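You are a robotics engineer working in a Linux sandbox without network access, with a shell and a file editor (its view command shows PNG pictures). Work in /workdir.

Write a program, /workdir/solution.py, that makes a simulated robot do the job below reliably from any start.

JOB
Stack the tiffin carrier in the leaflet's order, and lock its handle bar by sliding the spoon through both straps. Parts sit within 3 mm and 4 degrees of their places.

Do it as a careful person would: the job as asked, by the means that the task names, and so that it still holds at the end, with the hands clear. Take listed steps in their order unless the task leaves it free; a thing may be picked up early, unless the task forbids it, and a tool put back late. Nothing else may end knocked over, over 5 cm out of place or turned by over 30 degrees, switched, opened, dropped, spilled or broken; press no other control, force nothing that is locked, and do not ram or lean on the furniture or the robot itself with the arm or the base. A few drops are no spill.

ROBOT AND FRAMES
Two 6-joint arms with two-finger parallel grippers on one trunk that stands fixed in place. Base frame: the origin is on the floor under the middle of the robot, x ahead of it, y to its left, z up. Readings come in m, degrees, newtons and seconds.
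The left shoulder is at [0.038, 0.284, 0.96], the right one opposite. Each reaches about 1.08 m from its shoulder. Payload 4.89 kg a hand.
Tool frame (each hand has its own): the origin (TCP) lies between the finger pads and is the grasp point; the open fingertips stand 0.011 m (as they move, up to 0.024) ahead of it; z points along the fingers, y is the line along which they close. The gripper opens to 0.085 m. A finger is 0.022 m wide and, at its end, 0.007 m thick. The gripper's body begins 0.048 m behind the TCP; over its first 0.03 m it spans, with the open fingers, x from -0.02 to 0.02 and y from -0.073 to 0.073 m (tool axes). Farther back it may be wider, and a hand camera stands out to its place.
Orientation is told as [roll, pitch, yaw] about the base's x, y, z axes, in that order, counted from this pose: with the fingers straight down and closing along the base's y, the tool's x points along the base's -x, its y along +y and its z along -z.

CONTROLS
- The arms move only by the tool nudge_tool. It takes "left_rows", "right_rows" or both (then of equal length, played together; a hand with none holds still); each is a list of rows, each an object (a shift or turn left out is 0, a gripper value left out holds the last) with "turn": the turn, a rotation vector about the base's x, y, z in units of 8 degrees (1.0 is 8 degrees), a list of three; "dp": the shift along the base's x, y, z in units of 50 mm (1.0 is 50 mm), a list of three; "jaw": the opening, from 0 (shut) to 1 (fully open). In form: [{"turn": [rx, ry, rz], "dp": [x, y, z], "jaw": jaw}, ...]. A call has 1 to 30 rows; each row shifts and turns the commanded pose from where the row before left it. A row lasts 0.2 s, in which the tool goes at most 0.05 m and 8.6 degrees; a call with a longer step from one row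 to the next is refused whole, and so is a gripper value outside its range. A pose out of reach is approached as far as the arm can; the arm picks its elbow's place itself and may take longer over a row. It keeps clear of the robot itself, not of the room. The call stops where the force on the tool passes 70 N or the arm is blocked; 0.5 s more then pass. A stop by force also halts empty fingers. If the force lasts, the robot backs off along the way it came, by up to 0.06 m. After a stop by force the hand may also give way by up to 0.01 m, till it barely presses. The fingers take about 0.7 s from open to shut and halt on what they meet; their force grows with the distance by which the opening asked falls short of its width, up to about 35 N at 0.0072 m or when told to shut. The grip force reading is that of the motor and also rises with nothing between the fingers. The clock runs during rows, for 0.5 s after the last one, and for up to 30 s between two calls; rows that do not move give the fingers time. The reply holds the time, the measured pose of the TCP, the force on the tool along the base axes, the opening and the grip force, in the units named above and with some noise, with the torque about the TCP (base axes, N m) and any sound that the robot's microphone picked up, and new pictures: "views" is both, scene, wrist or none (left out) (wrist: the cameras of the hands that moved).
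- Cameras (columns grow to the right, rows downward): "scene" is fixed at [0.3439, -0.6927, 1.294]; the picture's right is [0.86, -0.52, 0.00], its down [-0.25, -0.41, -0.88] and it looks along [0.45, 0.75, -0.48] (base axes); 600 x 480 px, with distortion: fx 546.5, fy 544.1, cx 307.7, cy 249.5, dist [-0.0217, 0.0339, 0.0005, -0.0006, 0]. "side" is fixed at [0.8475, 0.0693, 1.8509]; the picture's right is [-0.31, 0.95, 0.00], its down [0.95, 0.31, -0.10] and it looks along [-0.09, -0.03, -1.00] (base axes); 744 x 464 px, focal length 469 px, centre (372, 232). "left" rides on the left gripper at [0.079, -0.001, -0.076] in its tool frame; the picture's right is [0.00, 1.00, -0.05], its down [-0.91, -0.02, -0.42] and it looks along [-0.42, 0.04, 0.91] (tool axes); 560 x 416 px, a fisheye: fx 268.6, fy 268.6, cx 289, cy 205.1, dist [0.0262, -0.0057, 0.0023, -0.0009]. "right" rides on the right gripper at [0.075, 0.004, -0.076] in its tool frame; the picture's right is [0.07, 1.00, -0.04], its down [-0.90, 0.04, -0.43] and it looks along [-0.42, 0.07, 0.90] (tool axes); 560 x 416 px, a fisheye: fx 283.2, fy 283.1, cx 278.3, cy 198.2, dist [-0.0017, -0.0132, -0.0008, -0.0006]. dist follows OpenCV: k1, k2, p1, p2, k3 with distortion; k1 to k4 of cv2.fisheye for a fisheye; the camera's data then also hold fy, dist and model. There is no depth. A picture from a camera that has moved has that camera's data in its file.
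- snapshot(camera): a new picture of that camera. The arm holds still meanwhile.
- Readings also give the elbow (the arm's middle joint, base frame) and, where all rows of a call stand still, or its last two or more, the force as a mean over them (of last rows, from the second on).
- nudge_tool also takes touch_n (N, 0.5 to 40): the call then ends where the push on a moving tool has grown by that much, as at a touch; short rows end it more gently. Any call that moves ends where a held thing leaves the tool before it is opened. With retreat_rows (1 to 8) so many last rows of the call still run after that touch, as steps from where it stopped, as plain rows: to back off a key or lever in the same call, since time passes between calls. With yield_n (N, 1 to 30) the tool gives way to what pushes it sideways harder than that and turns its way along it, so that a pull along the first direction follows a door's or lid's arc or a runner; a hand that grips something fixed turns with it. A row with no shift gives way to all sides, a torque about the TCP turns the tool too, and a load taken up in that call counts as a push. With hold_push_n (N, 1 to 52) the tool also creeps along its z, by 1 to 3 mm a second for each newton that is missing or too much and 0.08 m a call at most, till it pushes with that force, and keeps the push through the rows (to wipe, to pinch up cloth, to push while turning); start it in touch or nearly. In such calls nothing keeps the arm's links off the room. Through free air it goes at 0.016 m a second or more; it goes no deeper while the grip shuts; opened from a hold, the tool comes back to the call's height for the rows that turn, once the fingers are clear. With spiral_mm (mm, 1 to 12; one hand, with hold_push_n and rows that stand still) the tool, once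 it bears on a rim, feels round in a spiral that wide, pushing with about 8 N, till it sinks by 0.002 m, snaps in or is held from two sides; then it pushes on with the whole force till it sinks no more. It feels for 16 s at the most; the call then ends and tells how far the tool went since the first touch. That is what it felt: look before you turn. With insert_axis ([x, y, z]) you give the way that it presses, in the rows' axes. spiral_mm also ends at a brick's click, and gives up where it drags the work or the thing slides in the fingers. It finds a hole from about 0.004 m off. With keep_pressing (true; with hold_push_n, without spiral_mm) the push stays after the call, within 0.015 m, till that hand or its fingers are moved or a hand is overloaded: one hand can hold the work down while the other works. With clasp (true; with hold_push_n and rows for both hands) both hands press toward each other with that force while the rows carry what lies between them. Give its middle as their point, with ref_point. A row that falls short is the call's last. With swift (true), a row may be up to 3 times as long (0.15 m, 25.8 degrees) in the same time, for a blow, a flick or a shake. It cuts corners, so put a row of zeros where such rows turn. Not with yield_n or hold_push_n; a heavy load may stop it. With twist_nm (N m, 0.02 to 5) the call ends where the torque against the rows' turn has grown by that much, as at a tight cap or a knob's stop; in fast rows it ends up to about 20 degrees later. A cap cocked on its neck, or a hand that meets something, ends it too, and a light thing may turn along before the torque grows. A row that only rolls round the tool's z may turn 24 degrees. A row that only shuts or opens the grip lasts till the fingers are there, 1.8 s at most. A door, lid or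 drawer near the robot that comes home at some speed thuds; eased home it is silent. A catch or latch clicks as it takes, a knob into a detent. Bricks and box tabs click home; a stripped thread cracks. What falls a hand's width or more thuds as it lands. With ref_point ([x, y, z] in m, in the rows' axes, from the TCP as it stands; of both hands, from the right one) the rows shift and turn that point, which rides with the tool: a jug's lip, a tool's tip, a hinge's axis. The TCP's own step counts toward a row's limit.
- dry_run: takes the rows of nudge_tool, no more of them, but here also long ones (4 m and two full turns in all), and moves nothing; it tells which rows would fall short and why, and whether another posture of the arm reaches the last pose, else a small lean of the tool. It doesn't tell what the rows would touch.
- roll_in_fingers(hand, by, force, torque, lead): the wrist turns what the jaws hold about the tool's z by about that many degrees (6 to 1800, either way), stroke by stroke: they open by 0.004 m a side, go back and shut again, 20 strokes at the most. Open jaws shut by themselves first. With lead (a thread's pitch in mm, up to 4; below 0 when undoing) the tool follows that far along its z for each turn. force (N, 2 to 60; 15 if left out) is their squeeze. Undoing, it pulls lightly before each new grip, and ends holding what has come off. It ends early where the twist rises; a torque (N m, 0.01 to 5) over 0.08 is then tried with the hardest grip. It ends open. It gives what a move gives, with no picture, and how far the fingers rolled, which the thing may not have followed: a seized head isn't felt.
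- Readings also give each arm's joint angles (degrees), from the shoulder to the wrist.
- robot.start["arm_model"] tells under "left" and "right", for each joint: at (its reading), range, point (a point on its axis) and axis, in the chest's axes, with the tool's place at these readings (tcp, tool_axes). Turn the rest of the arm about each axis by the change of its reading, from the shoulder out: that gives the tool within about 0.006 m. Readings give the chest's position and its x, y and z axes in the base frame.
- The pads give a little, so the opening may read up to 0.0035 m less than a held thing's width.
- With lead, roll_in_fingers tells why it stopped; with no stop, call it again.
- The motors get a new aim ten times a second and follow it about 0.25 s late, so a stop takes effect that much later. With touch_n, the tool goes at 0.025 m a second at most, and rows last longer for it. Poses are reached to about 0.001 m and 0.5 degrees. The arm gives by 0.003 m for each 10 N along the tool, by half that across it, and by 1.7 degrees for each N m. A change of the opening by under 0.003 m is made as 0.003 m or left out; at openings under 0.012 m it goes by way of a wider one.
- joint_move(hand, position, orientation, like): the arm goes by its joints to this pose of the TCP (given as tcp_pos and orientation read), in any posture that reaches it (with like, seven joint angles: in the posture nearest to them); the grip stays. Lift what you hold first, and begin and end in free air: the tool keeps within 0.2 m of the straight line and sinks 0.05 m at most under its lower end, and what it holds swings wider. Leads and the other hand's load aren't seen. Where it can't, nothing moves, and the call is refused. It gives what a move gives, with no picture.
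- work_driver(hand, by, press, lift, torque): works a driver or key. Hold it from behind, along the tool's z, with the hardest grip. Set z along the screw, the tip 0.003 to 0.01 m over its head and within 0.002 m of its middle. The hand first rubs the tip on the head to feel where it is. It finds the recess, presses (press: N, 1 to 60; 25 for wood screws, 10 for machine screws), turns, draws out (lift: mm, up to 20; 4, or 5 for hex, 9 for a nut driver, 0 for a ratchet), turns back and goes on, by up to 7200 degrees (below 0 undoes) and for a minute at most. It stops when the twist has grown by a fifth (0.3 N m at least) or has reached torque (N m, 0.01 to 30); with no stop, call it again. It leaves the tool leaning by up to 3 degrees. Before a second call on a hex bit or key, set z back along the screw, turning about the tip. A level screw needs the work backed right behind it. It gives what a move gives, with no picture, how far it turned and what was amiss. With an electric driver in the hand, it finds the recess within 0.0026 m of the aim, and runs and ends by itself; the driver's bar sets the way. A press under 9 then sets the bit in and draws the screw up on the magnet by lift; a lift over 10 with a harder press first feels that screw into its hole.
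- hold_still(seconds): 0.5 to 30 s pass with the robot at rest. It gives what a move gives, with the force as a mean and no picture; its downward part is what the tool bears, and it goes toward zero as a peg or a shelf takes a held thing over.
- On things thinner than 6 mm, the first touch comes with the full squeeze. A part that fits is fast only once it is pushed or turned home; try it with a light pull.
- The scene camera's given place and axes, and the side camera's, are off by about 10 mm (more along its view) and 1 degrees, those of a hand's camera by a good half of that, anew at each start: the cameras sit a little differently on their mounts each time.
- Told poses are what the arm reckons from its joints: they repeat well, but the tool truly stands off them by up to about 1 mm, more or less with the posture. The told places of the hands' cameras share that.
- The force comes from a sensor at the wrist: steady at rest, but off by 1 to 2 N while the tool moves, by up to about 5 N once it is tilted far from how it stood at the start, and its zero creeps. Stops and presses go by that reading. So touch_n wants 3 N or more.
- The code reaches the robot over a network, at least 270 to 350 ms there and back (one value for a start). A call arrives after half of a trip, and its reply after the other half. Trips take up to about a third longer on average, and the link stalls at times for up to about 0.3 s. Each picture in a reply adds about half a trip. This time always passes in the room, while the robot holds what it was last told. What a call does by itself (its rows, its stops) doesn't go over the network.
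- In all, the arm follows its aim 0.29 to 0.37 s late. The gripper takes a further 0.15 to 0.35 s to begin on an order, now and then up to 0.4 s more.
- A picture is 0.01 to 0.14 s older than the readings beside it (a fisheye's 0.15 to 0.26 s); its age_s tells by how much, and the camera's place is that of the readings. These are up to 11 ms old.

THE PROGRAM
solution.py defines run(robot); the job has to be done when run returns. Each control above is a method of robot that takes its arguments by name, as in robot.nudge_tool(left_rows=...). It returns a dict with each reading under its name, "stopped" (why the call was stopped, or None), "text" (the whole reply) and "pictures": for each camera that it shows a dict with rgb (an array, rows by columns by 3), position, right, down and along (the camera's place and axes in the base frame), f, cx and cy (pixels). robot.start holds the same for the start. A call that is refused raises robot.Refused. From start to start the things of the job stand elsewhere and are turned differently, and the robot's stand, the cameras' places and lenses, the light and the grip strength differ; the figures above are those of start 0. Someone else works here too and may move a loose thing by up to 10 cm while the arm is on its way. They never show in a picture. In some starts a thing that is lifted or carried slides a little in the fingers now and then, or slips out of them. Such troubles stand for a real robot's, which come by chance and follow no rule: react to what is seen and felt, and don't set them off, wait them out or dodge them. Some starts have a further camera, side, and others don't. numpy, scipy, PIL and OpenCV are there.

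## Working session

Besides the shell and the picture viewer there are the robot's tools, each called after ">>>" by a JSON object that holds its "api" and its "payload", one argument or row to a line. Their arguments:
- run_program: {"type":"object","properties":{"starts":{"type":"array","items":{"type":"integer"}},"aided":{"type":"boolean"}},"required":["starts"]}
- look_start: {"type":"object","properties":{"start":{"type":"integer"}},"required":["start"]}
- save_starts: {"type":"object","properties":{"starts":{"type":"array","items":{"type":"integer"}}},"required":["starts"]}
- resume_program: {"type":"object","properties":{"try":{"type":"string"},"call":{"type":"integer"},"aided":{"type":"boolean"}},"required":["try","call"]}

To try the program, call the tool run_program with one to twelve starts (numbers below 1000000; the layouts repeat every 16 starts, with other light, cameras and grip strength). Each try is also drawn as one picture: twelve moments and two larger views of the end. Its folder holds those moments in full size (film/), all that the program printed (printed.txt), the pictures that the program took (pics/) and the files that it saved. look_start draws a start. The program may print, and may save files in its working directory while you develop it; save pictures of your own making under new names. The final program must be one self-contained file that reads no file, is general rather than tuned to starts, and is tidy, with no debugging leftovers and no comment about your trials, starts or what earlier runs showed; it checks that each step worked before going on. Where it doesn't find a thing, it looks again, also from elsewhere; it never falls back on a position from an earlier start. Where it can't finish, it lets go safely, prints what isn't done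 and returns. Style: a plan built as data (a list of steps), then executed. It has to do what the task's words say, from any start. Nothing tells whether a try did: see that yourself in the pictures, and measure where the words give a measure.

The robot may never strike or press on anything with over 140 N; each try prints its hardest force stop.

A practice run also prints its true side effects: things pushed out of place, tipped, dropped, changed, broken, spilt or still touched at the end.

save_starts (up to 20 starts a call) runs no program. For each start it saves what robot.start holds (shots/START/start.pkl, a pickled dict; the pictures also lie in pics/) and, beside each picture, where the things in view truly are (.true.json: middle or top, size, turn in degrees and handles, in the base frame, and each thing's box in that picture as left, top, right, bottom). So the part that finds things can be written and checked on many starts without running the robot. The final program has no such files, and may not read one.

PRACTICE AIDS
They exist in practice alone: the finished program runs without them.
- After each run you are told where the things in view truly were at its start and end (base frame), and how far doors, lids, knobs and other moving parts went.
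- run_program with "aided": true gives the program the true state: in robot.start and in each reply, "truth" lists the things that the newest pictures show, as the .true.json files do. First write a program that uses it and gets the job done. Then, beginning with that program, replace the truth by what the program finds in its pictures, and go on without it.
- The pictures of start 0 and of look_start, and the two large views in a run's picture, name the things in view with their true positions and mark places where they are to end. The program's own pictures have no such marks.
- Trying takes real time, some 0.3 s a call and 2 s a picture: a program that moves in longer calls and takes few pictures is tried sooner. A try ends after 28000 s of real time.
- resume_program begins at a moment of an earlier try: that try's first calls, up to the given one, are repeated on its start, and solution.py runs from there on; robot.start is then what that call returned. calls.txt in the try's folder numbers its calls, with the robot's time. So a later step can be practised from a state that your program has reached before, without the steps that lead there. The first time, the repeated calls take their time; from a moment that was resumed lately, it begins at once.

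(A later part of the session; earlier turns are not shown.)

```bash
cd /workdir; cat src/j_job.py
```

```text
# ---------------------------------------------------------------- handling

SURVEY = ((0.60, 0.36, 1.14, 0, 0), (0.78, 0.52, 1.12, -80, 0), (0.74, 0.30, 1.12, 0, -22),
          (0.77, 0.18, 1.12, -80, 0), (0.76, 0.14, 1.12, 70, 0), (0.70, 0.12, 1.10, 0, 30))


class Hands:
    """Looking, taking, carrying and setting down."""

    def __init__(self, robot):
        self.arms = [Arm(robot, hand) for hand in HANDS]
        self.scene = Scene([arm.camera for arm in self.arms])
        self.planner = None

    @property
    def frame(self):
        return self.scene.all(FRAME)[0]

    @property
    def spoon(self):
        return self.scene.all(SPOON)[0]

    def other(self, arm):
        return self.arms[self.arms.index(arm) - 1]

    def nearest(self, part):
        return min(self.arms, key=lambda arm: length(part.pose.p - arm.base))

    def travel(self, arm, goal, gap=FULL_GAP):
        if arm.load:
            arm.follow(self.planner.route(arm, goal, arm.gap), step=0.025, degrees=6)
        elif self.planner:
            arm.follow(self.planner.route(arm, goal, gap), gap=gap)
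        else:
            arm.move(goal, gap=gap)

    def park(self, *arms):
        for arm in arms:
            if length(arm.aim.p - arm.rest.p) > 0.01:
                self.travel(arm, arm.rest)

    def look_from(self, arm, poses, gap=FULL_GAP):
        """A view from the first of these tool poses that has room."""
        distances = self.planner.gauge(arm, gap)
        for pose in poses:
            if distances(arm.through(pose)).min() > 0.012:
                self.travel(arm, pose, gap)
                return arm.look()
        raise Trouble(f"the {arm.hand} arm has no room to look")

    def overview(self, round_):
        """Views of the whole table, in each round from other places. SURVEY: the camera's x, y, z, yaw and lean."""
        self.park(*self.arms)
        shift = ((0, 0, 0), (-0.03, 0.06, 0), (-0.05, -0.04, 0.02))[round_ % 3]
        views = []
        for arm in self.arms:
            for *place, yaw, lean in SURVEY:
                arm.move(arm.with_eye_at(np.add(place, shift) * [1, arm.side, 1], yaw * arm.side, lean))
                views.append(arm.look())
            self.park(arm)
        return views

    def close_views(self, arm):
        """Views of round parts from near by, with the hand turned one way and the other."""
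        views = []
        for shapes, yaws in (((TIER, DIVIDER), (70, 40, 10)), ((DIVIDER, TIER), (-90, -60, -30))):
            parts = [part for shape in shapes for part in self.scene.all(shape) if part.pose.p[1] * arm.side > -0.2]
            views.append(self.look_from(arm, [
                Pose(part.pose(UP * (part.shape.height + rise)) - heading(yaw * arm.side) * 0.03,
                     tool_axes(yaw * arm.side))
                for rise in (0.07, 0.12, 0.22) for yaw in yaws for part in parts] + [arm.rest]))
        self.park(arm)
        return views

    def locate(self, part, view):
        """Measures a resting part again."""
        spread = (4, 4, 0.4 * (part.shape is SPOON), 0, 0, 3 * bool(part.shape.period))
        motion, support = self.scene.match([part], [view], spread)
        if support < 0.5:
            raise Trouble(f"the {part.label} is not where it was")
        part.pose = motion * part.pose

    def check_hold(self, arm, view):
        """Measures how the load lies in the fingers."""
        part = arm.load
        tips = arm.pose * Pose(UP * (tip_reach(arm.gap) - 0.005))
        motion, support = self.scene.match([part], [view], PLAY_IN_FINGERS[part.shape], tips, tries=120)
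        if support < 0.4:
            raise Trouble(f"the {part.label} does not lie in the fingers as it should")
        part.pose = motion * part.pose
        arm.hold = arm.pose.inverse() * part.pose

    def take(self, part, arm, grip, spin):
        """Grips a part where it lies."""
        self.park(self.other(arm))
        part.pose = part.pose * spin
        self.travel(arm, self.planner.hover(part, grip), grip.ready)
        self.locate(part, arm.look())
        arm.move(self.planner.hover(part, grip), step=0.01)
        arm.grip = grip
        if not -0.003 < arm.lower((part.pose * grip.tool).raised(grip.stretch), grip.feel, force=3.5) < 0.004:
            raise Trouble(f"the fingers do not find the {part.label} at its height")
        if grip.feel or abs(grip.stretch) > 0.001:
            arm.move(arm.aim.raised(0.0003 - grip.stretch), gap=grip.width)
        arm.open_to(grip.tight)
        if abs(arm.gap - grip.width) > min(0.004, 0.6 * grip.width):
            raise Trouble(f"the fingers missed the {part.label}")
        arm.load, arm.hold = part, grip.tool.inverse()

    def lift(self, arm):
        arm.move(arm.aim.raised(max(self.scene.table + 0.06 - arm.load.pose.p[2], 0.02)), step=0.01)

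    def let_go(self, arm):
        """Undoes the grip and draws the fingers out upward. Where they close to let go, they lengthen and must rise."""
        grip, arm.grip, arm.load = arm.grip, None, None
        if grip.stretch > 0:
            for gap in ((grip.width + grip.ready) / 2, grip.ready):
                arm.move(arm.aim.raised(grip.stretch), gap=gap)
        arm.open_to(grip.ready)
        arm.move(arm.aim.at_height(max(arm.aim.p[2] + 0.042, self.scene.table + 0.09)), step=0.012)

    def set_down(self, arm, pose):
        """Takes the load to a pose on the table, skimming it if the lane is free."""
        part = arm.load
        if part.pose.p[2] < self.scene.table + 0.005 and self.planner.lane_is_free(part, pose):
            arm.move(arm.aim.raised(0.005), step=0.003)
            arm.move((pose * arm.hold.inverse()).raised(0.005), step=0.015, degrees=5)
        else:
            self.lift(arm)
            self.travel(arm, (pose * arm.hold.inverse()).raised(0.06))
        arm.lower(pose * arm.hold.inverse(), 0.004)
        self.let_go(arm)
        part.pose = pose

    def relocate(self, part, poses):
        """Takes a part to the first of these poses that can be reached."""
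        self.uncover(part)
        for pose in poses:
            choice = self.planner.choose(part, dict.fromkeys(self.arms, [pose.raised(0.06), pose]), blind=True)
            if choice:
                arm, grip, taking, putting = choice
                self.take(part, arm, grip, taking)
                self.set_down(arm, pose * putting)
                return self.locate(part, arm.look())
        raise Trouble(f"the {part.label} is out of reach")

    def free_poses(self, part, arm, away_from):
        """Poses for a part on free places, first those in an arm's easy reach, with the spoon's bowl toward it."""
        handy = bearing(arm.base - part.pose.p) + np.array([0, 40, -40, 80, -80]) if part.shape is SPOON else []
        for arms in ([arm], []):
            places = self.planner.places(arms, 0.1)
            places = places[np.linalg.norm(places - away_from, axis=1) > 0.13]
            for axes in map(about_z, [*handy, part.pose.yaw]):
                free = places[~self.planner.crowding(part, places, axes).any(0)]
                near = sorted(free, key=lambda place: length(place - part.pose.p))[:60:4]
                poses = [Pose(place, axes).raised(part.shape.lifts[-1]) for place in near]
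                yield from sorted(poses, key=lambda pose: not self.planner.lane_is_free(part, pose))

    def set_aside(self, part, away_from):
        self.relocate(part, self.free_poses(part, self.nearest(part), away_from))

    def uncover(self, part):
        """Lays the spoon aside if it lies across this part."""
        spoon = self.spoon
        if self.planner.crowding(spoon, [spoon.pose.p], spoon.pose.R, 0.003)[self.scene.parts.index(part)].any():
            self.set_aside(spoon, self.frame.pose.p)

    def empty_hands(self):
        """Sets down what the hands hold, and takes them out from between things."""
        for arm in self.arms:
            if arm.load:
                distances = self.planner.gauge(arm, arm.gap, ignore=[arm.load])
                for pose in self.free_poses(arm.load, arm, self.frame.pose.p):
                    ease, spin = self.planner.best_spin(arm, distances, arm.load.shape, arm.hold.inverse(),
                                                        [pose.raised(0.06), pose])
                    if ease > 0:
                        self.park(self.other(arm))
                        self.set_down(arm, pose * spin)
                        break
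                else:
                    raise Trouble(f"there is no free place for the {arm.load.label}")
            elif arm.grip:
                self.let_go(arm)


# ---------------------------------------------------------------- the job's steps

SEAT_SEARCH = (0.0, 0.0, 0.0013, -0.0013, 0.0023, -0.0023)
SLOT_SEARCH = (0.0, 0.002, -0.002, 0.0038, -0.0038)
SPOON_GATE, SPOON_PASSES = 0.17, ((0.144, 0.132), (0.045, 0.033))


class Job(Hands):
    def __init__(self, robot):
        super().__init__(robot)
        self.views, self.rounds = [], itertools.count()
        self.tiers, self.pile, self.current = [], [], None

    def survey(self):
        """Calibrates the cameras, finds the parts and reads the leaflet."""
        self.views += self.overview(next(self.rounds))
        scene = self.scene
        scene.calibrate(self.views, scene.calibrate_roughly(self.views))
        scene.take_stock(self.views)
        leaflet = Leaflet(self.views, scene.table)
        self.tiers = leaflet.order(self.views, scene)
        self.planner = Planner(self.arms, scene, leaflet)
        close = [view for arm in self.arms for view in self.close_views(arm)]
        scene.calibrate(self.views + close, scene.all(TIER) + scene.all(DIVIDER))

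    def stand_frame(self):
        """Stands the frame where both arms can work above it, a strap toward each."""
        frame, planner = self.frame, self.planner
        places = planner.places(self.arms, 0.26)
        distance = np.linalg.norm(places - frame.pose.p, axis=1)
        if distance.min() > 0.008 or abs(wrap(frame.pose.yaw - 90, 180)) > 10:
            crowding, tight = (planner.crowding(frame, places, frame.pose.R, margin) for margin in (0.014, 0.03))
            barred = np.array([not planner.lane_is_free(frame, Pose(place, frame.pose.R)) for place in places])
            inland = np.array([min(planner.inland(place), 0.09) for place in places])
            cost = crowding.sum(0) + 0.1 * tight.sum(0) + 0.3 * barred + distance - 4 * inland
            best = cost.argmin()
            for part in itertools.compress(self.scene.parts, crowding[:, best]):
                self.set_aside(part, places[best])
            self.relocate(frame, [Pose(places[best], about_z(90))])
        self.pile = [frame]
        self.follow_pile(self.view_pile(self.nearest(frame)))

    def shift_pile(self, motion):
        for part in self.pile:
            part.pose = motion * part.pose

    def seat(self, part):
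        """Where a part belongs that comes next on the pile."""
        if part.shape is SPOON:
            return self.spoon_pose(self.spoon_arm(), SPOON_HOME)
        return self.frame.pose.raised(self.scene.scale * sum(ABOVE_LAST[each.shape] for each in [*self.pile[1:], part]))

    def is_at_pile(self, part):
        return length(flat(part.pose.p - self.frame.pose.p)) < 0.07 and part.pose.p[2] > self.pile[-1].pose.p[2]

    def view_pile(self, arm):
        self.park(self.other(arm))
        top = self.frame.pose.p + UP * (STRAP_TOP * self.scene.scale + 0.06)
        return self.look_from(arm, [Pose(top - heading(0) * back, tool_axes(0, lean))
                                    for back, lean in ((0.025, 0), (0.05, 0), (0.08, 10), (0.11, 20), (0.16, 30))])

    def follow_pile(self, view):
        """Measures where the frame stands. Little of it shows behind both the pile and a load."""
        motion, support = self.scene.match([self.frame], [view], (2.5, 2.5, 0, 0, 0, 1))
        if support < (0.35 if self.pile[1:] and any(arm.load for arm in self.arms) else 0.47):
            raise Trouble("the frame is not where it was")
        self.shift_pile(motion)

    def way_in(self, part):
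        """Poses of a part outside the straps, above its seat and in it."""
        seat = self.seat(part)
        front = 0.085 * min(seat.R[:, 1], -seat.R[:, 1], key=lambda way: way[0])
        over_straps = self.frame.pose.raised(STRAP_TOP * self.scene.scale + 0.014)
        if part.shape is TIER:
            above = seat.at_height(max(seat.p[2] + 0.02, self.scene.table + 0.06))
            return [above.shifted(front), above, seat]
        if part.shape is BAR:
            return [over_straps.shifted(front), over_straps, seat]
        return [over_straps, seat.raised(0.014), seat]

    def fetch(self, part, ways):
        """Grips a part so that it can follow ways[arm]; if need be it is first brought nearer."""
        self.uncover(part)
        ignore = self.pile[1:][-1:]
        choice = self.planner.choose(part, ways, ignore)
        if not choice and not self.is_at_pile(part):
            self.set_aside(part, self.frame.pose.p)
            choice = self.planner.choose(part, ways, ignore)
        if not choice:
            raise Trouble(f"no grip brings the {part.label} to its place")
        arm, grip, taking, putting = choice
        self.take(part, arm, grip, taking)
        return arm, putting

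    def insert(self, arm, spin):
        """Leads the load into its seat. If it meets something, it is measured again and comes a little aside."""
        part, aside = arm.load, 0.0

        def tool(stage):
            return self.way_in(part)[stage] * Pose([aside, 0, 0]) * spin * arm.hold.inverse()

        def pressed_home():
            for force in SEATING_FORCES[part.shape]:
                height = arm.lower(tool(2), 0.004 + force / 1500, force, creep=0.024 if part.shape is BAR else 0.004)
                if not 0.0025 < height < 0.006:
                    break
            return height < (0.008 if part.shape is BAR else 0.003)

        self.travel(arm, tool(0))
        for aside in SEAT_SEARCH:
            view = arm.look()
            self.check_hold(arm, view)
            self.follow_pile(view)
            arm.settle(tool(0))
            if not arm.move(tool(1), step=0.005, touch=3.5):
                if part.shape is not BAR:
                    self.check_hold(arm, arm.look())
                arm.settle(tool(1))
                if pressed_home():
                    return
                arm.move(tool(1), step=0.005)
            arm.move(tool(0), step=0.01)
        raise Trouble(f"the {part.label} does not go into its seat")

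    def is_seated(self, part, arm):
        """Measures a part that lies on the pile."""
        view = self.view_pile(arm)
        self.follow_pile(view)
        seat = part.pose = self.seat(part)
        motion, support = self.scene.match([part], [view], (2, 2, 1.5, 1.5, 1.5, bool(part.shape.period)), tries=24)
        part.pose = motion * seat
        off = part.pose.p - seat.p
        if support < 0.4 or off[2] < -0.003:
            raise Trouble(f"the {part.label} is not in its seat")
        return length(flat(off)) < 0.0026 and off[2] < 0.0025 and part.pose.angle_to(seat) < 3.2

    def stack(self, shape):
        """Puts the next part of this shape on the pile."""
        loose = self.tiers if shape is TIER else sorted(
            self.scene.all(shape), key=lambda part: length(flat(part.pose.p - self.frame.pose.p)))
        part = self.current = next(part for part in loose if part not in self.pile)
        arm, tries = self.nearest(self.frame), itertools.count()
        while not (self.is_at_pile(part) and self.is_seated(part, arm)):
            if next(tries) == 3:
                raise Trouble(f"the {part.label} does not sit straight")
            arm, spin = self.fetch(part, dict.fromkeys(self.arms, self.way_in(part)))
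            self.lift(arm)
            self.check_hold(arm, arm.look())
            self.insert(arm, spin)
            self.let_go(arm)
            part.pose = self.seat(part)
        part.pose = Pose(part.pose.p, about_z(part.pose.yaw)).at_height(self.seat(part).p[2])
        self.pile.append(part)

    def spoon_arm(self):
        """The arm on the side of the spoon's bowl."""
        return self.arms[int(self.spoon.pose.R[1, 0] < 0)]

    def spoon_pose(self, arm, out, rises=(0.0, 0.0)):
        """The spoon in line with both slots, its bowl toward an arm and its middle that far from the frame's.

        rises: how far above its middle it passes the near slot and the far one.
        """
        frame = self.frame.pose
        if frame.R[1, 0] * arm.side < 0:
            frame = frame * Pose(R=about_z(180))
        slope = turn([0, (rises[1] - rises[0]) / (2 * STRAP_X), 0])
        slots = frame * Pose(UP * (SLOT_Z * self.scene.scale + np.mean(rises)), slope)
        return slots * Pose([out * self.scene.scale, 0, 0])

    def measure_spoon(self):
        """Looks from above how far the middle of the spoon, which lies in the straps, is from the frame's."""
        spoon, arm = self.spoon, self.spoon_arm()
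        view = self.view_pile(arm)
        self.follow_pile(view)
        middle = self.spoon_pose(arm, 0.0).raised(-SPOON_PLAY)
        spoon.pose = middle * Pose([0.03, 0, 0])
        motion, support = self.scene.match([spoon], [view], (15, 1, 0, 0, 0, 0.5), middle, tries=40)
        if support < 0.55:
            raise Trouble("the spoon does not lie in the straps")
        spoon.pose = motion * spoon.pose
        return middle.inverse()(spoon.pose.p)[0] / spoon.scale

    def watch(self, helper):
        """A view from the front, set to the height of the lid and the bar, and whether these have stayed in place."""
        view = helper.look()
        motion, support = self.scene.match(self.pile[-2:], [view], (4, 0, 1, 0, 0, 0), self.frame.pose, tries=16)
        if support < 0.3:
            raise Trouble("the carrier is not where it was")
        self.shift_pile(Pose(flat(motion.p)))
        view.tool = view.tool.raised(-motion.p[2])
        return view, length(flat(motion.p)) < 0.0025

    def is_upside_down(self, arm):
        """Looks edge on at the bowl of the spoon that an arm holds."""
        spoon, helper = arm.load, self.other(arm)
        bowl = spoon.pose([BOWL_X * spoon.scale, 0, 0])
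        view = self.look_from(helper, [helper.with_eye_at(bowl - away * heading(yaw), yaw, 40)
                                       for away in (0.22, 0.26) for yaw in np.array([20, 35, 5]) * arm.side])
        self.check_length(arm)
        shifts = box_points(np.arange(-0.004, 0.0041, 0.001), [0], np.arange(-0.006, 0.0061, 0.0005))
        up, down = (max(agreement([view], [BOWL_PROFILE.placed(spoon.pose * Pose(shift) * way, spoon.scale)])
                        for shift in shifts) for way in (Pose(), OVERTURNED))
        return down > up + 0.04

    def turn_over(self, giver):
        """Passes the spoon to the other hand, which takes it from its underside and lays it down."""
        spoon, taker = giver.load, self.other(giver)
        self.park(taker)
        pose, grip = self.planner.meeting(giver, taker)
        self.travel(giver, pose)
        tool = spoon.pose * OVERTURNED * grip.tool
        self.travel(taker, tool * BACK_OFF, grip.ready)
        taker.move(tool, step=0.005, touch=6.0)
        taker.open_to(0.0)
        if abs(taker.gap - grip.width) < 0.003:
            taker.load, taker.hold, taker.grip = spoon, grip.tool.inverse(), grip
            giver.load = giver.grip = None
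            spoon.pose *= OVERTURNED
        empty = giver if taker.load else taker
        empty.open_to(grip.ready)
        empty.move(empty.aim * BACK_OFF, step=0.01)
        self.empty_hands()

    def check_length(self, arm):
        """Measures how far the held spoon has slid lengthwise."""
        spoon = arm.load
        motion, support = self.scene.match([spoon], [arm.look()], (15, 0.5, 2, 0, 0, 0), spoon.pose, tries=120)
        if support < 0.4:
            raise Trouble("the spoon does not lie in the fingers as it should")
        spoon.pose *= Pose([motion.p @ spoon.pose.R[:, 0], 0, 0])
        arm.hold = arm.pose.inverse() * spoon.pose
        if arm.grip.tool.p[0] - arm.hold.inverse().p[0] > 0.008:
            raise Trouble("too little of the spoon stands out of the fingers")

    def slide_spoon(self, arm):
        """Slides the held spoon in while the other hand watches. A tip that pushes the carrier tries another height."""
        helper, rises = self.other(arm), np.zeros(2)

        def tool(out):
            return self.spoon_pose(arm, out, rises) * arm.hold.inverse()

        def passes(before, after):
            arm.move(tool(before), step=0.004, touch=5.0)
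            self.check_length(arm)
            self.watch(helper)
            arm.settle(tool(before))
            touched = arm.move(tool(after), step=0.002, touch=5.0)
            if self.watch(helper)[1] and not touched:
                return True
            arm.move(arm.aim.shifted(tool(before).p - tool(after).p), step=0.001)
            self.watch(helper)
            return False

        for _ in range(2):
            self.check_length(arm)
            self.check_hold(arm, self.watch(helper)[0])
            arm.settle(tool(SPOON_GATE))
        for slot, stops in enumerate(SPOON_PASSES):
            for rise in rises[slot] + SLOT_SEARCH:
                rises[slot:] = rise
                if passes(*stops):
                    break
            else:
                raise Trouble("the spoon does not find the slot")

    def thread_spoon(self):
        """Takes the spoon and leaves it with its tip through both slots."""
        spoon = self.current = self.spoon
        inside, through = self.is_at_pile(spoon), SPOON_PASSES[-1][-1]
        if inside and self.measure_spoon() < through + 0.0035:
            return
        arm = self.spoon_arm() if inside else self.nearest(spoon)
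        helper = self.other(arm)
        self.follow_pile(self.view_pile(arm))
        gate, target = self.spoon_pose(arm, SPOON_GATE), self.spoon_pose(arm, through)
        self.fetch(spoon, {arm: [gate, target.shifted(target.R[:, 0] * 0.005)]})
        if inside:
            arm.move(gate * arm.hold.inverse(), step=0.004)
        else:
            self.lift(arm)
            self.travel(arm, gate * arm.hold.inverse())
        if self.is_upside_down(arm):
            self.turn_over(arm)
            raise Trouble("the spoon was upside down and had to be turned over first")
        yaw = target.yaw - 80 * arm.side
        self.travel(helper, helper.with_eye_at(target.p - 0.22 * heading(yaw) + 0.155 * UP, yaw, 33), 0.0)
        try:
            self.slide_spoon(arm)
        except Trouble:
            if arm.load:
                arm.move(arm.aim.shifted(flat(gate.p - spoon.pose.p)), step=0.003)
            raise
        self.let_go(arm)
        if self.measure_spoon() > through + 0.0035:
            raise Trouble("the spoon's tip is not through the far strap")

    def push_spoon_home(self):
        """Pushes on the spoon's end with shut fingers, each time a little further, until it lies as the leaflet shows."""
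        if not self.is_at_pile(self.spoon):
            self.thread_spoon()
        arm, ends = self.spoon_arm(), []
        while abs(off := self.measure_spoon() - SPOON_HOME) > 0.0013:
            if len(ends) == 5:
                raise Trouble("the spoon does not come to its place")
            end = np.sign(off)
            at_end = Pose([end * (SPOON_END * self.spoon.scale + 0.011), 0, tip_reach(0) - 0.01], tool_axes(180))
            start, finish = (self.spoon_pose(arm, SPOON_HOME + end * out) * at_end
                             for out in (abs(off) + 0.006, -0.0008 * ends.count(end)))
            ends.append(end)
            self.travel(arm, start.raised(0.04), 0.0)
            if arm.lower(start, 0.0) < 0.003:
                arm.settle(start)
                arm.move(finish, step=0.002, touch=3.5)
                arm.move(start, step=0.01)
            arm.move(start.raised(0.05), step=0.01)

    def withdraw(self):
        self.park(*self.arms)

    def find_pile(self, views):
        """Looks for the pile where it stood, then wherever the views seem to show its top part."""
        top, stood = self.pile[-1], self.pile[-1].pose
        seen = self.scene.candidates(top.shape, views, [stood.p[2] - self.scene.table])
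        for pose in [stood] + [part.pose for _, part in seen]:
            turned = about_z(wrap(pose.yaw - stood.yaw, 180) if top.shape.period else 0)
            motion = Pose(pose.p, turned) * Pose(-stood.p)
            self.shift_pile(motion)
            try:
                return self.follow_pile(self.view_pile(self.nearest(top)))
            except Trouble:
                self.shift_pile(motion.inverse())
        raise Trouble("the frame is not to be found")

    def recover(self):
        """Empties the hands and looks where everything is now. The part in work may have stayed on the pile."""
        if not self.planner:
            return
        self.empty_hands()
        views = self.overview(next(self.rounds))
        if self.pile:
            self.find_pile(views)
        try:
            self.scene.take_stock(views, self.pile)
        except Trouble:
            if not self.current:
                raise
            self.scene.take_stock(views, self.pile + [self.current])
            self.current.pose = self.seat(self.current)
        else:
            if len(self.pile) == 1:
                self.stand_frame()


PLAN = [
    ("find the parts and read the leaflet", Job.survey),
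    ("stand the frame within reach", Job.stand_frame),
    ("stack the first tier", Job.stack, TIER),
    ("stack the first divider plate", Job.stack, DIVIDER),
    ("stack the second tier", Job.stack, TIER),
    ("stack the second divider plate", Job.stack, DIVIDER),
    ("stack the third tier", Job.stack, TIER),
    ("stack the third divider plate", Job.stack, DIVIDER),
    ("stack the fourth tier", Job.stack, TIER),
    ("put on the lid", Job.stack, LID),
    ("put the handle bar over the straps", Job.stack, BAR),
    ("slide the spoon through both straps", Job.thread_spoon),
    ("push the spoon home", Job.push_spoon_home),
    ("take the hands clear", Job.withdraw),
]
ATTEMPTS = 5


def run(robot):
    job = Job(robot)

    def works(name, action, *arguments):
        try:
            action(job, *arguments)
            return True
        except (Trouble, robot.Refused, ValueError) as trouble:
            print(f"Could not {name}: {trouble}.")
            return False

    def gets_done(step):
        return any((attempt == 0 or works("look everything over again", Job.recover)) and works(*step)
                   for attempt in range(ATTEMPTS))

    undone = list(itertools.dropwhile(gets_done, PLAN))
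    if undone:
        works("empty the hands", Job.empty_hands)
        if works(*undone[-1]):
            undone.pop()
    if undone:
        print("Not done: " + "; ".join(name for name, *_ in undone) + ".")
    else:
        print("The tiffin carrier is stacked and locked.")
```

```bash
cd /workdir; cat src/e_parts.py src/c_fit.py; cat dev/trace.py dev/tr.py; sed -n 140,200p runs/027_start243/log.txt
```

```text
# ---------------------------------------------------------------- the carrier's parts
# Sizes are nominal. The survey measures the scale that they all share.

STRAP_X, STRAP_HALF_WIDTH, STRAP_HALF_THICKNESS, STRAP_TOP = 0.0496, 0.0093, 0.0011, 0.1953
SLOT_Z = 0.1829
SPOON_END, SPOON_HOME, SPOON_PLAY = 0.0875, 0.015, 0.002
BOWL_X, BOWL_HALF_LENGTH = 0.0692, 0.0183


def block(x, y, low, high, middle=0.0):
    return Solid(Pose([middle, 0, (low + high) / 2]), [x, y, (high - low) / 2])


def drum(radius, low, high):
    return Solid(Pose([0, 0, (low + high) / 2]), [radius, radius, (high - low) / 2], cylinder=True)


def strap_edges(eye):
    """The straps' contours as seen from a place in the frame's own axes."""
    edges = []
    for x in (-STRAP_X, STRAP_X):
        near = np.sign(eye[0] - x) * STRAP_HALF_THICKNESS
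        for y in (-STRAP_HALF_WIDTH, STRAP_HALF_WIDTH):
            corner = x - near * np.sign(y * (eye[1] - y))
            edges.append(line([corner, y, 0.01], [corner, y, 0.19], 24))
        out, front = np.array([np.sign(x), 0, 0]), np.array([0, np.sign(eye[1]) or 1, 0])
        top, half = np.array([x, 0, STRAP_TOP]), out * STRAP_HALF_THICKNESS
        crest, shoulder = 0.0055 * front, STRAP_HALF_WIDTH * front - 0.0043 * UP
        edges += [line(top + half - crest, top + half + crest, 8, out),
                  line(top - crest - half, top - crest + half, 4, -front)]
        edges += [line(top + side * half + crest, top + side * half + shoulder, 4, side * out) for side in (-1, 1)]
    return joined(edges)


def bar_edges(eye):
    """The edges across the handle bar that show from above one of its ends: the slot's and the grip's."""
    end = np.sign(eye[0])
    return joined([line([end * x, -0.008, z], [end * x, 0.008, z], 10)
                   for x, z in ((0.0524, 0.0028), (0.0467, 0.0028), (0.0337, 0.0237), (-0.0317, 0.0338))])


def rectangle(x, y, z):
    return polygon([(x, -y), (x, y), (-x, y), (-x, -y), (x, -y)], z)


class Shape:
    """rim: the level edge by which a part is found. marks: further edges that tell it from others.

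    period: the turn that leaves it unchanged, 0 if it is round. lifts: heights at which it may lie.
    """

    def __init__(self, name, rim, solids, marks=None, period=0, lifts=(0.0,)):
        self.name, self.rim, self.solids, self.marks, self.period, self.lifts = name, rim, solids, marks, period, lifts
        self.height = max(solid.pose.p[2] + solid.half[2] for solid in solids)
        self.rim_z = rim.points[:, 2].mean()
        self.radius = np.hypot(*rim.points[:, :2].T).max()


TIER = Shape("tier", circle(0.0455, 0.0439), [drum(0.0455, 0, 0.0439)])
DIVIDER = Shape("divider plate", circle(0.0466, 0.0106), [drum(0.0466, 0.008, 0.0106), drum(0.042, 0, 0.008)],
                marks=circle(0.038, 0.007))
LID = Shape("lid", circle(0.0464, 0.0096), [drum(0.0464, 0, 0.0096), drum(0.015, 0, 0.024)], marks=circle(0.015, 0.024))
FRAME = Shape("frame", circle(0.0509, 0.0029),
              [drum(0.0509, 0, 0.0029), *(block(STRAP_HALF_THICKNESS, STRAP_HALF_WIDTH, 0, STRAP_TOP, x)
                                          for x in (-STRAP_X, STRAP_X))], period=180)
BAR = Shape("handle bar", rectangle(0.06, 0.0162, 0.0028),
            [block(0.06, 0.0162, 0, 0.0028), block(0.028, 0.0105, 0, 0.023), block(0.0335, 0.0115, 0.022, 0.0344)],
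            marks=rectangle(0.0335, 0.0115, 0.031), period=180)
SPOON = Shape("spoon", polygon([(0.049, 0.0045), (-0.0805, 0.0045), (-SPOON_END, 0.0018), (-SPOON_END, -0.0018),
                                (-0.0805, -0.0045), (0.049, -0.0045)], 0.0015)
              + oval(BOWL_X, BOWL_HALF_LENGTH, 0.0138, 0.0015)[3:-2],
              [block(0.069, 0.0045, -0.0015, 0.0015, -0.0185), block(0.013, 0.009, -0.005, 0.0, BOWL_X)],
              period=360, lifts=(0.024, 0.004))
BOWL_PROFILE = (oval(BOWL_X, BOWL_HALF_LENGTH, 0.0065, 0)[1:18] + line([0.052, 0, 0], [0.086, 0, 0], 12)).placed(
    Pose(UP * 0.0015, turn([np.pi / 2, 0, 0]))).unsided()
OVERTURNED = Pose(R=turn([np.pi, 0, 0]))
NEEDED = {TIER: 4, DIVIDER: 3, LID: 1, FRAME: 1, BAR: 1, SPOON: 1}
ABOVE_LAST = {TIER: 0.0025, DIVIDER: 0.035, LID: 0.037, BAR: 0.024}
PLAY_IN_FINGERS = {**dict.fromkeys((TIER, DIVIDER, LID), (3, 1, 5, 2, 3, 0.2)),
                   BAR: (5, 0.25, 5, 0.5, 3, 0.05), SPOON: (1, 0, 4, 0, 3, 0)}
SEATING_FORCES = {TIER: (3, 7), DIVIDER: (3, 10), LID: (20, 45), BAR: (3, 5)}


class Grip:
    """A way to hold a part. tool: the tool's pose in the part's axes, made from the place of the fingertips.

    The openings: ready to come and go, tight as asked for to hold, width as then read.
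    feel: how far the fingers go on to find the ground under them. blind: the camera can't check this hold.
    """

    def __init__(self, lean, yaw, tips, ready, width, tight=0.0, feel=0.0, blind=False):
        axes = tool_axes(yaw, lean)
        corner = 0.011 * np.sin(np.radians(lean)) if feel else 0.0
        self.tool = Pose(tips - axes[:, 2] * tip_reach(width), axes).raised(corner)
        self.lean, self.ready, self.width, self.tight, self.feel, self.blind = lean, ready, width, tight, feel, blind
        self.stretch = tip_reach(ready) - tip_reach(width)


def grips(part, lean):
    """Tiers are pinched by the wall, plates held from inside, the frame by a strap's faces or edges."""
    def at(x, z):
        return np.array([x, 0, z]) * part.scale

    if part.shape is TIER:
        return [Grip(lean, yaw, at(0.0438, 0.031), 0.024, 0.0033) for yaw in (90, -90)]
    if part.shape is DIVIDER:
        inside = 0.078 * part.scale - 0.0097
        return [Grip(lean, 0, at(0, 0.0045), inside - 0.009, inside, tight=inside, feel=0.004)]
    if part.shape is LID:
        return [Grip(lean, 0, at(0, 0.014), 0.056, 0.0337 * part.scale)]
    if part.shape is BAR:
        by_the_ends = [Grip(lean, 90, at(0, 0.022), FULL_GAP, 0.068 * part.scale)] if lean > 20 else []
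        return [Grip(lean, 0, at(0, 0.022), 0.047, 0.0248 * part.scale)] + by_the_ends
    if part.shape is SPOON:
        return [Grip(lean, yaw, at(0.0405, -0.0015), 0.021, 0.0085, feel=0.0015, blind=yaw == 0) for yaw in (180, 0)]
    return ([Grip(lean, yaw, at(STRAP_X, 0.167), 0.026, 0.0026) for yaw in (90, -90)]
            + [Grip(lean, 180, at(STRAP_X, 0.167), 0.042, 0.018 * part.scale)])


TAKE_OVER = [Grip(0, yaw, np.array([0.0, 0, -0.004]), 0.03, 0.0085, blind=True) for yaw in (0, 180)]
BACK_OFF = Pose(UP * -0.05)


# ---------------------------------------------------------------- fitting edges

class Outline:
    """Points on a part's edges, each with the edge's direction and the side where the metal ends."""

    def __init__(self, points, along, outward=None):
        self.points = np.asarray(points, float)
        self.along = np.broadcast_to(along, self.points.shape).astype(float)
        self.outward = np.broadcast_to(0.0 if outward is None else outward, self.points.shape).astype(float)

    def __add__(self, other):
        return Outline(np.vstack([self.points, other.points]), np.vstack([self.along, other.along]),
                       np.vstack([self.outward, other.outward]))

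    def __getitem__(self, keep):
        return Outline(self.points[keep], self.along[keep], self.outward[keep])

    def unsided(self):
        return Outline(self.points, self.along)

    def widened(self, by):
        return Outline(self.points + by * self.outward, self.along, self.outward)

    def placed(self, pose, scale=1.0):
        return Outline(pose(self.points * scale), self.along @ pose.R.T, self.outward @ pose.R.T)


def oval(x, long, short, z, count=36):
    """An ellipse about (x, 0, z), beginning at its -x end."""
    angle = np.arange(count) * 2 * np.pi / count - np.pi
    ring = np.column_stack([np.cos(angle), np.sin(angle), np.zeros(count)])
    out = ring / [long, short, 1]
    out /= np.linalg.norm(out, axis=1, keepdims=True)
    return Outline(ring * [long, short, 1] + [x, 0, z], np.cross(UP, out), out)


def circle(radius, z):
    return oval(0.0, radius, radius, z, 72)


def line(a, b, count, outward=None):
    a, b = np.array(a, float), np.array(b, float)
    share = (np.arange(count)[:, None] + 0.5) / count
    return Outline(a + share * (b - a), (b - a) / length(b - a), outward)


def joined(outlines):
    return sum(outlines[1:], outlines[0])


def polygon(corners, z, spacing=0.003):
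    """Level edges through corners given counterclockwise."""
    sides = []
    for a, b in zip(corners, corners[1:]):
        way = flat(np.subtract(b, a))
        sides.append(line([*a, z], [*b, z], int(length(way) / spacing) + 1, np.cross(way, UP) / length(way)))
    return joined(sides)


def agreement(views, outlines):
    """How well the edges in the views run along the outlines, one for each view, from -1 to 1."""
    total, count = 0.0, 10
    for view, outline in zip(views, outlines):
        pixels = view.project(outline.points)
        along = view.project(outline.points + 1e-4 * outline.along) - pixels
        angle = 2 * np.arctan2(along[:, 1], along[:, 0])
        found, seen = sample(view.directions, pixels[:, None])[:, 0], view.shows(pixels)
        total -= (found[:, 0] * np.cos(angle) + found[:, 1] * np.sin(angle)) @ seen
        count += seen.sum()
    return total / count


class EdgeSearch:
    """The colour steps that a view shows across an outline, within reach pixels of it."""

    STEP, KEPT, REVERSED = 0.5, 4, 0.5

    def __init__(self, view, outline, reach, mount):
        pixels = view.project(outline.points, mount)
        along = view.project(outline.points + 1e-4 * outline.along, mount) - pixels
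        along /= np.linalg.norm(along, axis=1, keepdims=True) + 1e-12
        normal = along[:, ::-1] * [1, -1]
        side = ((view.project(outline.points + 1e-4 * outline.outward, mount) - pixels) * normal).sum(1)
        normal[side < 0] *= -1
        offsets = np.arange(-reach - 2.5, reach + 2.6, self.STEP)
        across = pixels[:, None] + offsets[None, :, None] * normal[:, None]
        profile = sum(sample(view.rgb, across + k * along[:, None]) for k in (-1.2, 0, 1.2)) / 3
        slope = ndimage.gaussian_filter1d(profile, 1.2, axis=1, order=1) / self.STEP
        size = np.sqrt((slope ** 2 * [0.6, 0.8, 1.6]).sum(2))
        relative = slope / (profile + 12)
        strength = np.linalg.norm(relative, axis=2)
        metal_ends = 0.6 * relative[..., 0] - relative[..., 2]
        peak = (size >= np.roll(size, 1, 1)) & (size > np.roll(size, -1, 1)) & (np.abs(offsets) <= reach)
        worth = (peak & view.shows(across)) * strength ** 2 / (strength ** 2 + 0.06 ** 2)
        worth[(side != 0)[:, None] & (metal_ends < 0)] *= self.REVERSED
        best = np.argsort(-worth, axis=1)[:, :self.KEPT].clip(1, len(offsets) - 2)
        rows = np.arange(len(pixels))[:, None]
        before, at, after = size[rows, best - 1], size[rows, best], size[rows, best + 1]
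        vertex = np.clip((before - after) / np.minimum(2 * (before + after - 2 * at), -1e-9), -1, 1)
        self.seen = view.shows(pixels)
        self.pixels, self.normal, self.sided = pixels, normal, side != 0
        self.offsets = offsets[best] + vertex * self.STEP
        self.worth = worth[rows, best] * self.seen[:, None]

    def across(self, pixels):
        return ((pixels - self.pixels) * self.normal).sum(1)

    def match(self, across, width):
        """For each point, the way to the likeliest step and how far that step is to be trusted."""
        miss = self.offsets - across[:, None]
        weight = self.worth * np.exp(-0.5 * (miss / width) ** 2)
        rows, best = np.arange(len(miss)), weight.argmax(1)
        return miss[rows, best], weight[rows, best]


class Fit:
    """Fits parameters, starting from zero with the given spreads, so that outlines lie on edges.

    scene(x) lists (view, outline in the base frame, camera mount or None, swell in pixels).
    """

    def __init__(self, scene, spread, reach=5.0, start=None):
        spread = np.asarray(spread, float)
        free = np.flatnonzero(spread > 0)
        x = np.zeros(len(spread)) if start is None else np.array(start, float)

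        def across(x):
            return [search.across(view.project(outline.points, mount)) + swell * search.sided
                    for search, (view, outline, mount, swell) in zip(searches, scene(x))]

        for span, widths in ((reach, np.geomspace(reach * 0.7, 1.2, 6)), (3.0, (1.2, 0.9, 0.7, 0.7))):
            searches = [EdgeSearch(view, outline, span, mount) for view, outline, mount, _ in scene(x)]
            here = np.concatenate(across(x))
            steps = np.diag(spread * 1e-3)[free]
            slopes = np.array([np.concatenate(across(x + step)) - here for step in steps]).reshape(len(free), len(here))
            slopes = slopes.T * 1e3
            for width in widths:
                matches = [search.match(a, width) for search, a in zip(searches, across(x))]
                miss, weight = (np.concatenate(column) for column in zip(*matches))
                weighted = slopes.T * weight / max(width, 1.0) ** 2
                normal = weighted @ slopes + np.eye(len(free))
                x[free] += spread[free] * np.linalg.solve(normal, weighted @ miss - x[free] / spread[free])
        matches = [search.match(a, 1.0) for search, a in zip(searches, across(x))]
        self.x = x
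        self.seen = sum(search.seen.sum() for search in searches)
        self.found = sum(weight.sum() for _, weight in matches)
        self.support = float(self.found / max(self.seen, 20))


# ================= development tracing (never part of the final file)
import pickle, sys, time, traceback
Pose.tilt = property(lambda self: float(np.degrees(np.arccos(np.clip(self.R[2, 2], -1, 1)))))
_run = run
FORCE_FLIP = 0
def run(robot):
    F = open('log.txt', 'w'); D = dict(pics=[], fits=[], start=dict(robot.start)); now = [0]
    def say(*a): print('%5.0f' % now[0], *a, file=F, flush=True)
    def mm(v, k=1000): return '[' + ' '.join('%.1f' % (x * k) for x in v) + ']'
    def caller(n=2): return sys._getframe(n).f_code.co_name
    def true_of(part, truth):
        k = part.shape.name.split()[-1]
        c = part.pose(UP * (part.shape.height * part.scale / 2 if part.shape is not SPOON else -0.002))
        ts = [t for t in truth or [] if t['name'].split()[-1] == k]
        if not ts: return 'no truth'
        t = min(ts, key=lambda t: length(c - t['centre']))
        return 'err %s yaw %.1f tilt %.1f/%s' % (mm(c - t['centre']), wrap(part.pose.yaw - t['yaw'], part.shape.period) if part.shape.period else 0, part.pose.tilt, t['tilt'])
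    def look(self):
        r = self.robot.snapshot(camera=self.hand); p = r['pictures'][self.hand]
        v = View(p, self.camera, self.gap); v.truth = r.get('truth'); v.n = len(D['pics'])
        D['pics'].append((caller(), self.hand, self.gap, dict(p, rgb=cv2.imencode('.png', p['rgb'])[1]), v.truth))
        return v
    Arm.look = look
    _match = Scene.match
    def match(self, parts, views, spread, pivot=None, **k):
        m, s = _match(self, parts, views, spread, pivot, **k)
        p = parts[0]; q = Part(p.shape, m * p.pose, p.scale)
        D['fits'].append(dict(who=caller(), parts=[self.parts.index(p) if p in self.parts else -1 for p in parts], views=[v.n for v in views], tools=[(v.tool.p, v.tool.R) for v in views], spread=spread, pivot=pivot and (pivot.p, pivot.R), k=k,
                              state=[(p.shape.name, p.pose.p, p.pose.R) for p in self.parts], motion=(m.p, m.R), support=s))
        D['cal'] = dict(table=self.table, scale=self.scale, cams=[(c.mount.p, c.mount.R, c.swell) for c in self.cameras])
        say('  fit%d' % (len(D['fits']) - 1), caller(), p.shape.name.split()[-1], [v.n for v in views], 'sup %.2f' % s, 'moved', mm(q.pose.p - p.pose.p), mm(turn_vector(m.R), 57.3), true_of(q, sum([v.truth or [] for v in views], [])))
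        return m, s
    Scene.match = match
    _play = Arm.play
    def play(self, rows, **o):
        try: return _play(self, rows, **o)
        finally:
            r = self.reading; now[0] = r['time']
            extra = [l for l in r['text'].split('\n') if 'sound' in l or 'heard' in l]
            if extra or r['stopped'] and 'as much as was asked' not in r['stopped']: say('  STOP', self.hand, r['stopped'], extra, r[self.hand + '_wrist_force'])
    Arm.play = play
    def traced(cls, name, after):
        f = getattr(cls, name)
        def g(self, *a, **k):
            if after is None: say(name, *[getattr(x, 'name', None) or getattr(x, 'label', None) or getattr(x, 'hand', None) or ('lean%d' % x.lean if isinstance(x, Grip) else '') for x in a])
            try: r = f(self, *a, **k)
            except Trouble as e:
                if after is None: say('  TROUBLE', name, e)
                raise
            if after and after(self, r, *a): say('  ' + name, after(self, r, *a))
            return r
        setattr(cls, name, g); return f, g
    traced(Arm, 'settle', lambda s, r, g, *a: length(s.pose.p - g.p) > 0.0005 and mm(s.pose.p - g.p))
    traced(Arm, 'lower', lambda s, r, g, *a: '%s %s F %s' % (bool(s.reading['stopped']), mm(s.pose.p - g.p), s.reading[s.hand + '_wrist_force']))
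    traced(Arm, 'move', lambda s, r, *a: D.setdefault('moves', []).append((caller(3), s.hand, now[0], a[-1].p, s.pose.p)) or r and caller(3) != 'lower' and 'TOUCH ' + mm(s.pose.p - a[-1].p))
    traced(Arm, 'open_to', lambda s, r, g: g == 0 and '%.1f %s' % (s.gap * 1000, s.reading[s.hand + '_wrist_force']))
    traced(Job, 'is_seated', lambda s, r, p, *a: '%s %s' % (r, mm(p.pose.p - s.seat(p).p)))
    traced(Job, 'measure_spoon', lambda s, r: '%.1f' % (r * 1000))
    traced(Job, 'watch', lambda s, r, h: '%s F %s spoon %s' % (r[1], s.other(h).reading[s.other(h).hand + '_wrist_force'], true_of(s.spoon, r[0].truth)))
    global agreement
    _ag = agreement; AG = []
    def agreement(*a): AG.append(_ag(*a)); return AG[-1]
    _iud = Job.is_upside_down; forced = iter([True] * FORCE_FLIP + [False] * 99)
    def iud(self, arm):
        AG.clear(); r = _iud(self, arm); n = len(AG) // 2
        say('  upside', r, 'up %.2f down %.2f' % (max(AG[:n]), max(AG[n:])), true_of(self.spoon, D['pics'][-2][4]))
        return r or next(forced)
    Job.is_upside_down = iud
    traced(Job, 'turn_over', None)
    traced(Planner, 'meeting', lambda s, r, *a: mm(r[0].p) + mm(r[0].R[:, 2], 1) + mm(r[0].R[:, 0], 1))
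    for n in ('take', 'relocate', 'let_go', 'overview'): traced(Hands, n, None)
    swap = dict(traced(Job, n, None) for n in {s[1].__name__ for s in PLAN} | {'recover'})
    PLAN[:] = [(s[0], swap[s[1]], *s[2:]) for s in PLAN]
    try: _run(robot)
    except Exception: traceback.print_exc(file=F); print(traceback.format_exc()[-300:])
    finally:
        D['end'] = robot.snapshot(camera='scene').get('truth'); say('cpu %.0f' % time.process_time())
        pickle.dump(D, open('trace.pkl', 'wb')); F.close()
from load import *
class Trace:
    def __init__(s,run):
        s.D=D=pickle.load(open(glob.glob(f'/workdir/runs/{run}/trace.pkl')[0],'rb'))
        s.A={h:Arm(Fake(D['start']),h) for h in HANDS}
        s.S=Scene([s.A[h].camera for h in HANDS])
        if 'cal' in D:
            s.S.table,s.S.scale=D['cal']['table'],D['cal']['scale']
            for c,(p,R,w) in zip(s.S.cameras,D['cal']['cams']): c.mount,c.swell=Pose(p,R),w
        s.fits=D['fits']
    def view(s,i):
        who,h,g,p,t=s.D['pics'][i]; v=View(dict(p,rgb=cv2.imdecode(p['rgb'],1)),s.A[h].camera,g); v.truth=t; v.who=who; v.hand=h; return v
    def fit(s,i,after=False):
        f=s.fits[i]; sh={k.name:k for k in NEEDED}
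        s.S.parts=[Part(sh[n],Pose(p,R),s.S.scale) for n,p,R in f['state']]
        V=[s.view(k) for k in f['views']]
        for v,t in zip(V,f['tools']): v.tool=Pose(*t)
        P=[s.S.parts[k] for k in f['parts']]
        if after:
            for p in P: p.pose=Pose(*f['motion'])*p.pose
        return P,V,f
def terr(part,truth):
    k=part.shape.name.split()[-1]
    c=part.pose(UP*(part.shape.height*part.scale/2 if part.shape is not SPOON else -0.002))
    ts=[t for t in truth if t['name'].split()[-1]==k]
    if not ts: return np.full(4,np.nan)
    t=min(ts,key=lambda t:length(c-t['centre']))
    return np.append((c-t['centre'])*1000,wrap(part.pose.yaw-t['yaw'],part.shape.period) if part.shape.period else 0)
if __name__=='__main__':
    # tr.py run 'pics' cols scale | tr.py run f 'fits' cols size
    T=Trace(sys.argv[1])
    if sys.argv[2]=='f':
        ims=[]
        for i in eval(sys.argv[3]):
            P,V,f=T.fit(i,True)
            for v in V:
                pts=[p.edges(v).placed(p.pose).points for p in P]; pts=[q[~T.S.hidden(v.eye.p,q)] for q in pts]
                ims.append(draw(v,pts,zoom=int(sys.argv[5]),pad=25))
        n=int(sys.argv[5])+1; mont([cv2.copyMakeBorder(i,0,n-i.shape[0],0,n-i.shape[1],0) for i in ims],int(sys.argv[4]),'/workdir/dev/m1.png',1.0)
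    else: mont([np.ascontiguousarray(T.view(i).rgb[::-1,::-1,::-1].astype(np.uint8)) for i in eval(sys.argv[2])],int(sys.argv[3]),'/workdir/dev/m1.png',float(sys.argv[4]))
  631   lower True [0.5 -0.5 0.6] F [0.9, -0.6, 1.2]
  631 let_go left
  636   fit63 follow_pile frame [74] sup 0.74 moved [-0.4 0.5 0.0] [0.0 0.0 -0.6] err [0.8 0.8 0.6] yaw -0.5 tilt 0.0/0
  636   fit64 is_seated bar [74] sup 0.73 moved [1.2 -0.5 -0.2] [-0.2 -0.0 0.2] err [0.9 1.3 -0.1] yaw -0.3 tilt 0.2/0
  636   is_seated True [1.2 -0.5 -0.2]
  636 thread_spoon
  644   fit65 follow_pile frame [75] sup 0.68 moved [-0.4 -0.7 0.0] [0.0 0.0 0.2] err [0.3 0.1 0.6] yaw -0.3 tilt 0.0/0
  644 take spoon right lean0 
  648   fit66 locate spoon [76] sup 0.94 moved [0.8 -0.9 -0.2] [0.0 0.0 -0.1] err [0.8 -0.9 -0.1] yaw -0.1 tilt 0.0/0
  654   lower True [-0.3 -0.2 -0.4] F [-0.7, 0.4, 1.1]
  658   open_to 8.4 [-0.5, 0.3, 1.4]
  669   fit67 check_length spoon [78] sup 0.85 moved [-0.4 0.6 -2.1] [0.0 0.0 0.0] err [-0.2 0.7 -3.1] yaw -0.5 tilt 0.2/1
  669   upside False up 0.64 down 0.47 err [0.2 0.7 -1.0] yaw -0.5 tilt 0.2/1
  669 turn_over right
  674   meeting [680.0 240.0 965.1][0.4 0.9 -0.0][-0.0 -0.0 -1.0]
  706   open_to 8.4 [-1.6, 0.5, -1.2]
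  731   lower True [-0.0 -0.5 2.0] F [0.5, 0.2, -0.2]
  731 let_go left
  735   TROUBLE thread_spoon the spoon was upside down and had to be turned over first
  735 recover
  735 overview 
  799   fit68 follow_pile frame [91] sup 0.70 moved [0.3 0.5 0.0] [0.0 0.0 0.3] err [0.7 0.6 0.6] yaw 0.0 tilt 0.0/0
  799 thread_spoon
  806   fit69 follow_pile frame [92] sup 0.74 moved [-0.2 -0.2 0.0] [0.0 0.0 0.2] err [0.5 0.4 0.6] yaw 0.2 tilt 0.0/0
  806 take spoon left lean0 
  810   fit70 locate spoon [93] sup 0.78 moved [-0.7 1.0 -0.7] [0.0 0.0 0.7] err [-0.7 0.5 -1.6] yaw -0.3 tilt 0.0/180
  816   lower False [-0.0 -0.4 -1.4] F [0.2, -0.1, 0.0]
  820   open_to 8.4 [-0.3, 0.1, 1.0]
  831   fit71 check_length spoon [95] sup 0.85 moved [0.2 -0.9 -3.0] [0.0 0.0 0.0] err [0.8 -0.0 -5.4] yaw 0.3 tilt 0.2/180
  831   upside False up 0.30 down 0.32 err [0.6 -0.0 -2.4] yaw 0.3 tilt 0.2/180
  835   fit72 check_length spoon [96] sup 0.84 moved [0.2 0.1 -2.8] [0.0 0.0 0.0] err [0.8 0.0 -5.2] yaw 0.3 tilt 0.2/180
  835   fit73 watch lid [97] sup 0.73 moved [0.0 -0.9 -0.1] [0.0 0.0 0.0] err [-0.1 -0.3 -0.7] yaw 0.0 tilt 0.0/0
  835   watch True F [0.1, 0.2, -1.0] spoon err [0.6 0.0 -2.4] yaw 0.3 tilt 0.2/180
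  835   fit74 check_hold spoon [97] sup 0.74 moved [0.0 -0.7 -0.3] [-0.2 -0.0 -0.0] err [0.6 -0.6 -2.7] yaw 0.3 tilt 0.1/180
  840   settle [0.6 -0.5 0.1]
  840   fit75 check_length spoon [98] sup 0.83 moved [0.2 0.6 -2.1] [0.0 0.0 0.0] err [0.9 -0.1 -5.4] yaw 0.4 tilt 0.1/180
  840   fit76 watch lid [99] sup 0.73 moved [0.0 -0.0 -0.1] [0.0 0.0 0.0] err [-0.1 -0.4 -0.7] yaw 0.0 tilt 0.0/0
  840   watch True F [0.0, 0.2, -0.4] spoon err [0.7 -0.1 -3.3] yaw 0.4 tilt 0.1/180
  840   fit77 check_hold spoon [99] sup 0.73 moved [0.0 -0.7 0.2] [0.2 0.0 0.0] err [0.7 -0.8 -3.1] yaw 0.4 tilt 0.2/180
  846   settle [0.1 0.8 0.4]
  849   fit78 check_length spoon [100] sup 0.81 moved [0.2 0.7 -2.1] [0.0 0.0 0.0] err [0.8 0.1 -5.4] yaw 0.4 tilt 0.2/180
  849   fit79 watch lid [101] sup 0.71 moved [-0.0 0.0 -0.1] [0.0 0.0 0.0] err [-0.1 -0.3 -0.6] yaw 0.0 tilt 0.0/0
  849   watch True F [0.6, 0.6, -1.0] spoon err [0.6 0.1 -3.3] yaw 0.4 tilt 0.2/180
  854   fit80 watch lid [102] sup 0.71 moved [0.0 -0.0 -0.1] [0.0 0.0 0.0] err [-0.1 -0.3 -0.6] yaw 0.0 tilt 0.0/0
  854   watch True F [0.1, 0.5, -0.7] spoon err [-0.1 0.3 -2.8] yaw -0.1 tilt 0.1/180
  860   fit81 check_length spoon [103] sup 0.71 moved [0.6 -0.2 -2.2] [0.0 0.0 0.0] err [0.6 0.4 -5.1] yaw 0.4 tilt 0.1/180
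  860   fit82 watch lid [104] sup 0.67 moved [0.0 -0.0 -0.2] [0.0 0.0 0.0] err [-0.1 -0.4 -0.7] yaw 0.0 tilt 0.0/0
  860   watch True F [0.2, 0.6, -0.7] spoon err [0.1 0.4 -3.8] yaw 0.4 tilt 0.1/180
  866   settle [-0.3 0.5 0.3]
  868   fit83 watch lid [105] sup 0.66 moved [0.0 -0.1 -0.2] [0.0 0.0 0.0] err [-0.1 -0.4 -0.8] yaw 0.0 tilt 0.0/0
  868   watch True F [0.0, 0.7, -0.5] spoon err [0.9 0.1 -3.4] yaw 0.4 tilt 0.4/180
  868 let_go left
  880   fit84 follow_pile frame [106] sup 0.68 moved [0.4 1.0 0.0] [0.0 0.0 0.0] err [0.9 0.4 0.6] yaw 0.2 tilt 0.0/0
  880   fit85 measure_spoon spoon [106] sup 0.55 moved [0.7 -0.8 0.0] [0.0 0.0 0.7] err [1.5 -4.4 -4.4] yaw 0.9 tilt 0.0/178
  880   TROUBLE thread_spoon the spoon does not lie in the straps
  880 recover
  880 overview 
  943   fit86 follow_pile frame [119] sup 0.67 moved [-0.2 0.1 0.0] [0.0 0.0 0.3] err [0.7 0.5 0.6] yaw 0.5 tilt 0.0/0
  943 thread_spoon
  956   fit87 follow_pile frame [120] sup 0.73 moved [-0.0 -0.1 0.0] [0.0 0.0 -0.2] err [0.7 0.5 0.6] yaw 0.4 tilt 0.0/0
  956   fit88 measure_spoon spoon [120] sup 0.54 moved [0.8 -0.3 0.0] [0.0 0.0 0.4] err [1.3 -3.9 -4.4] yaw 0.8 tilt 0.0/178
```

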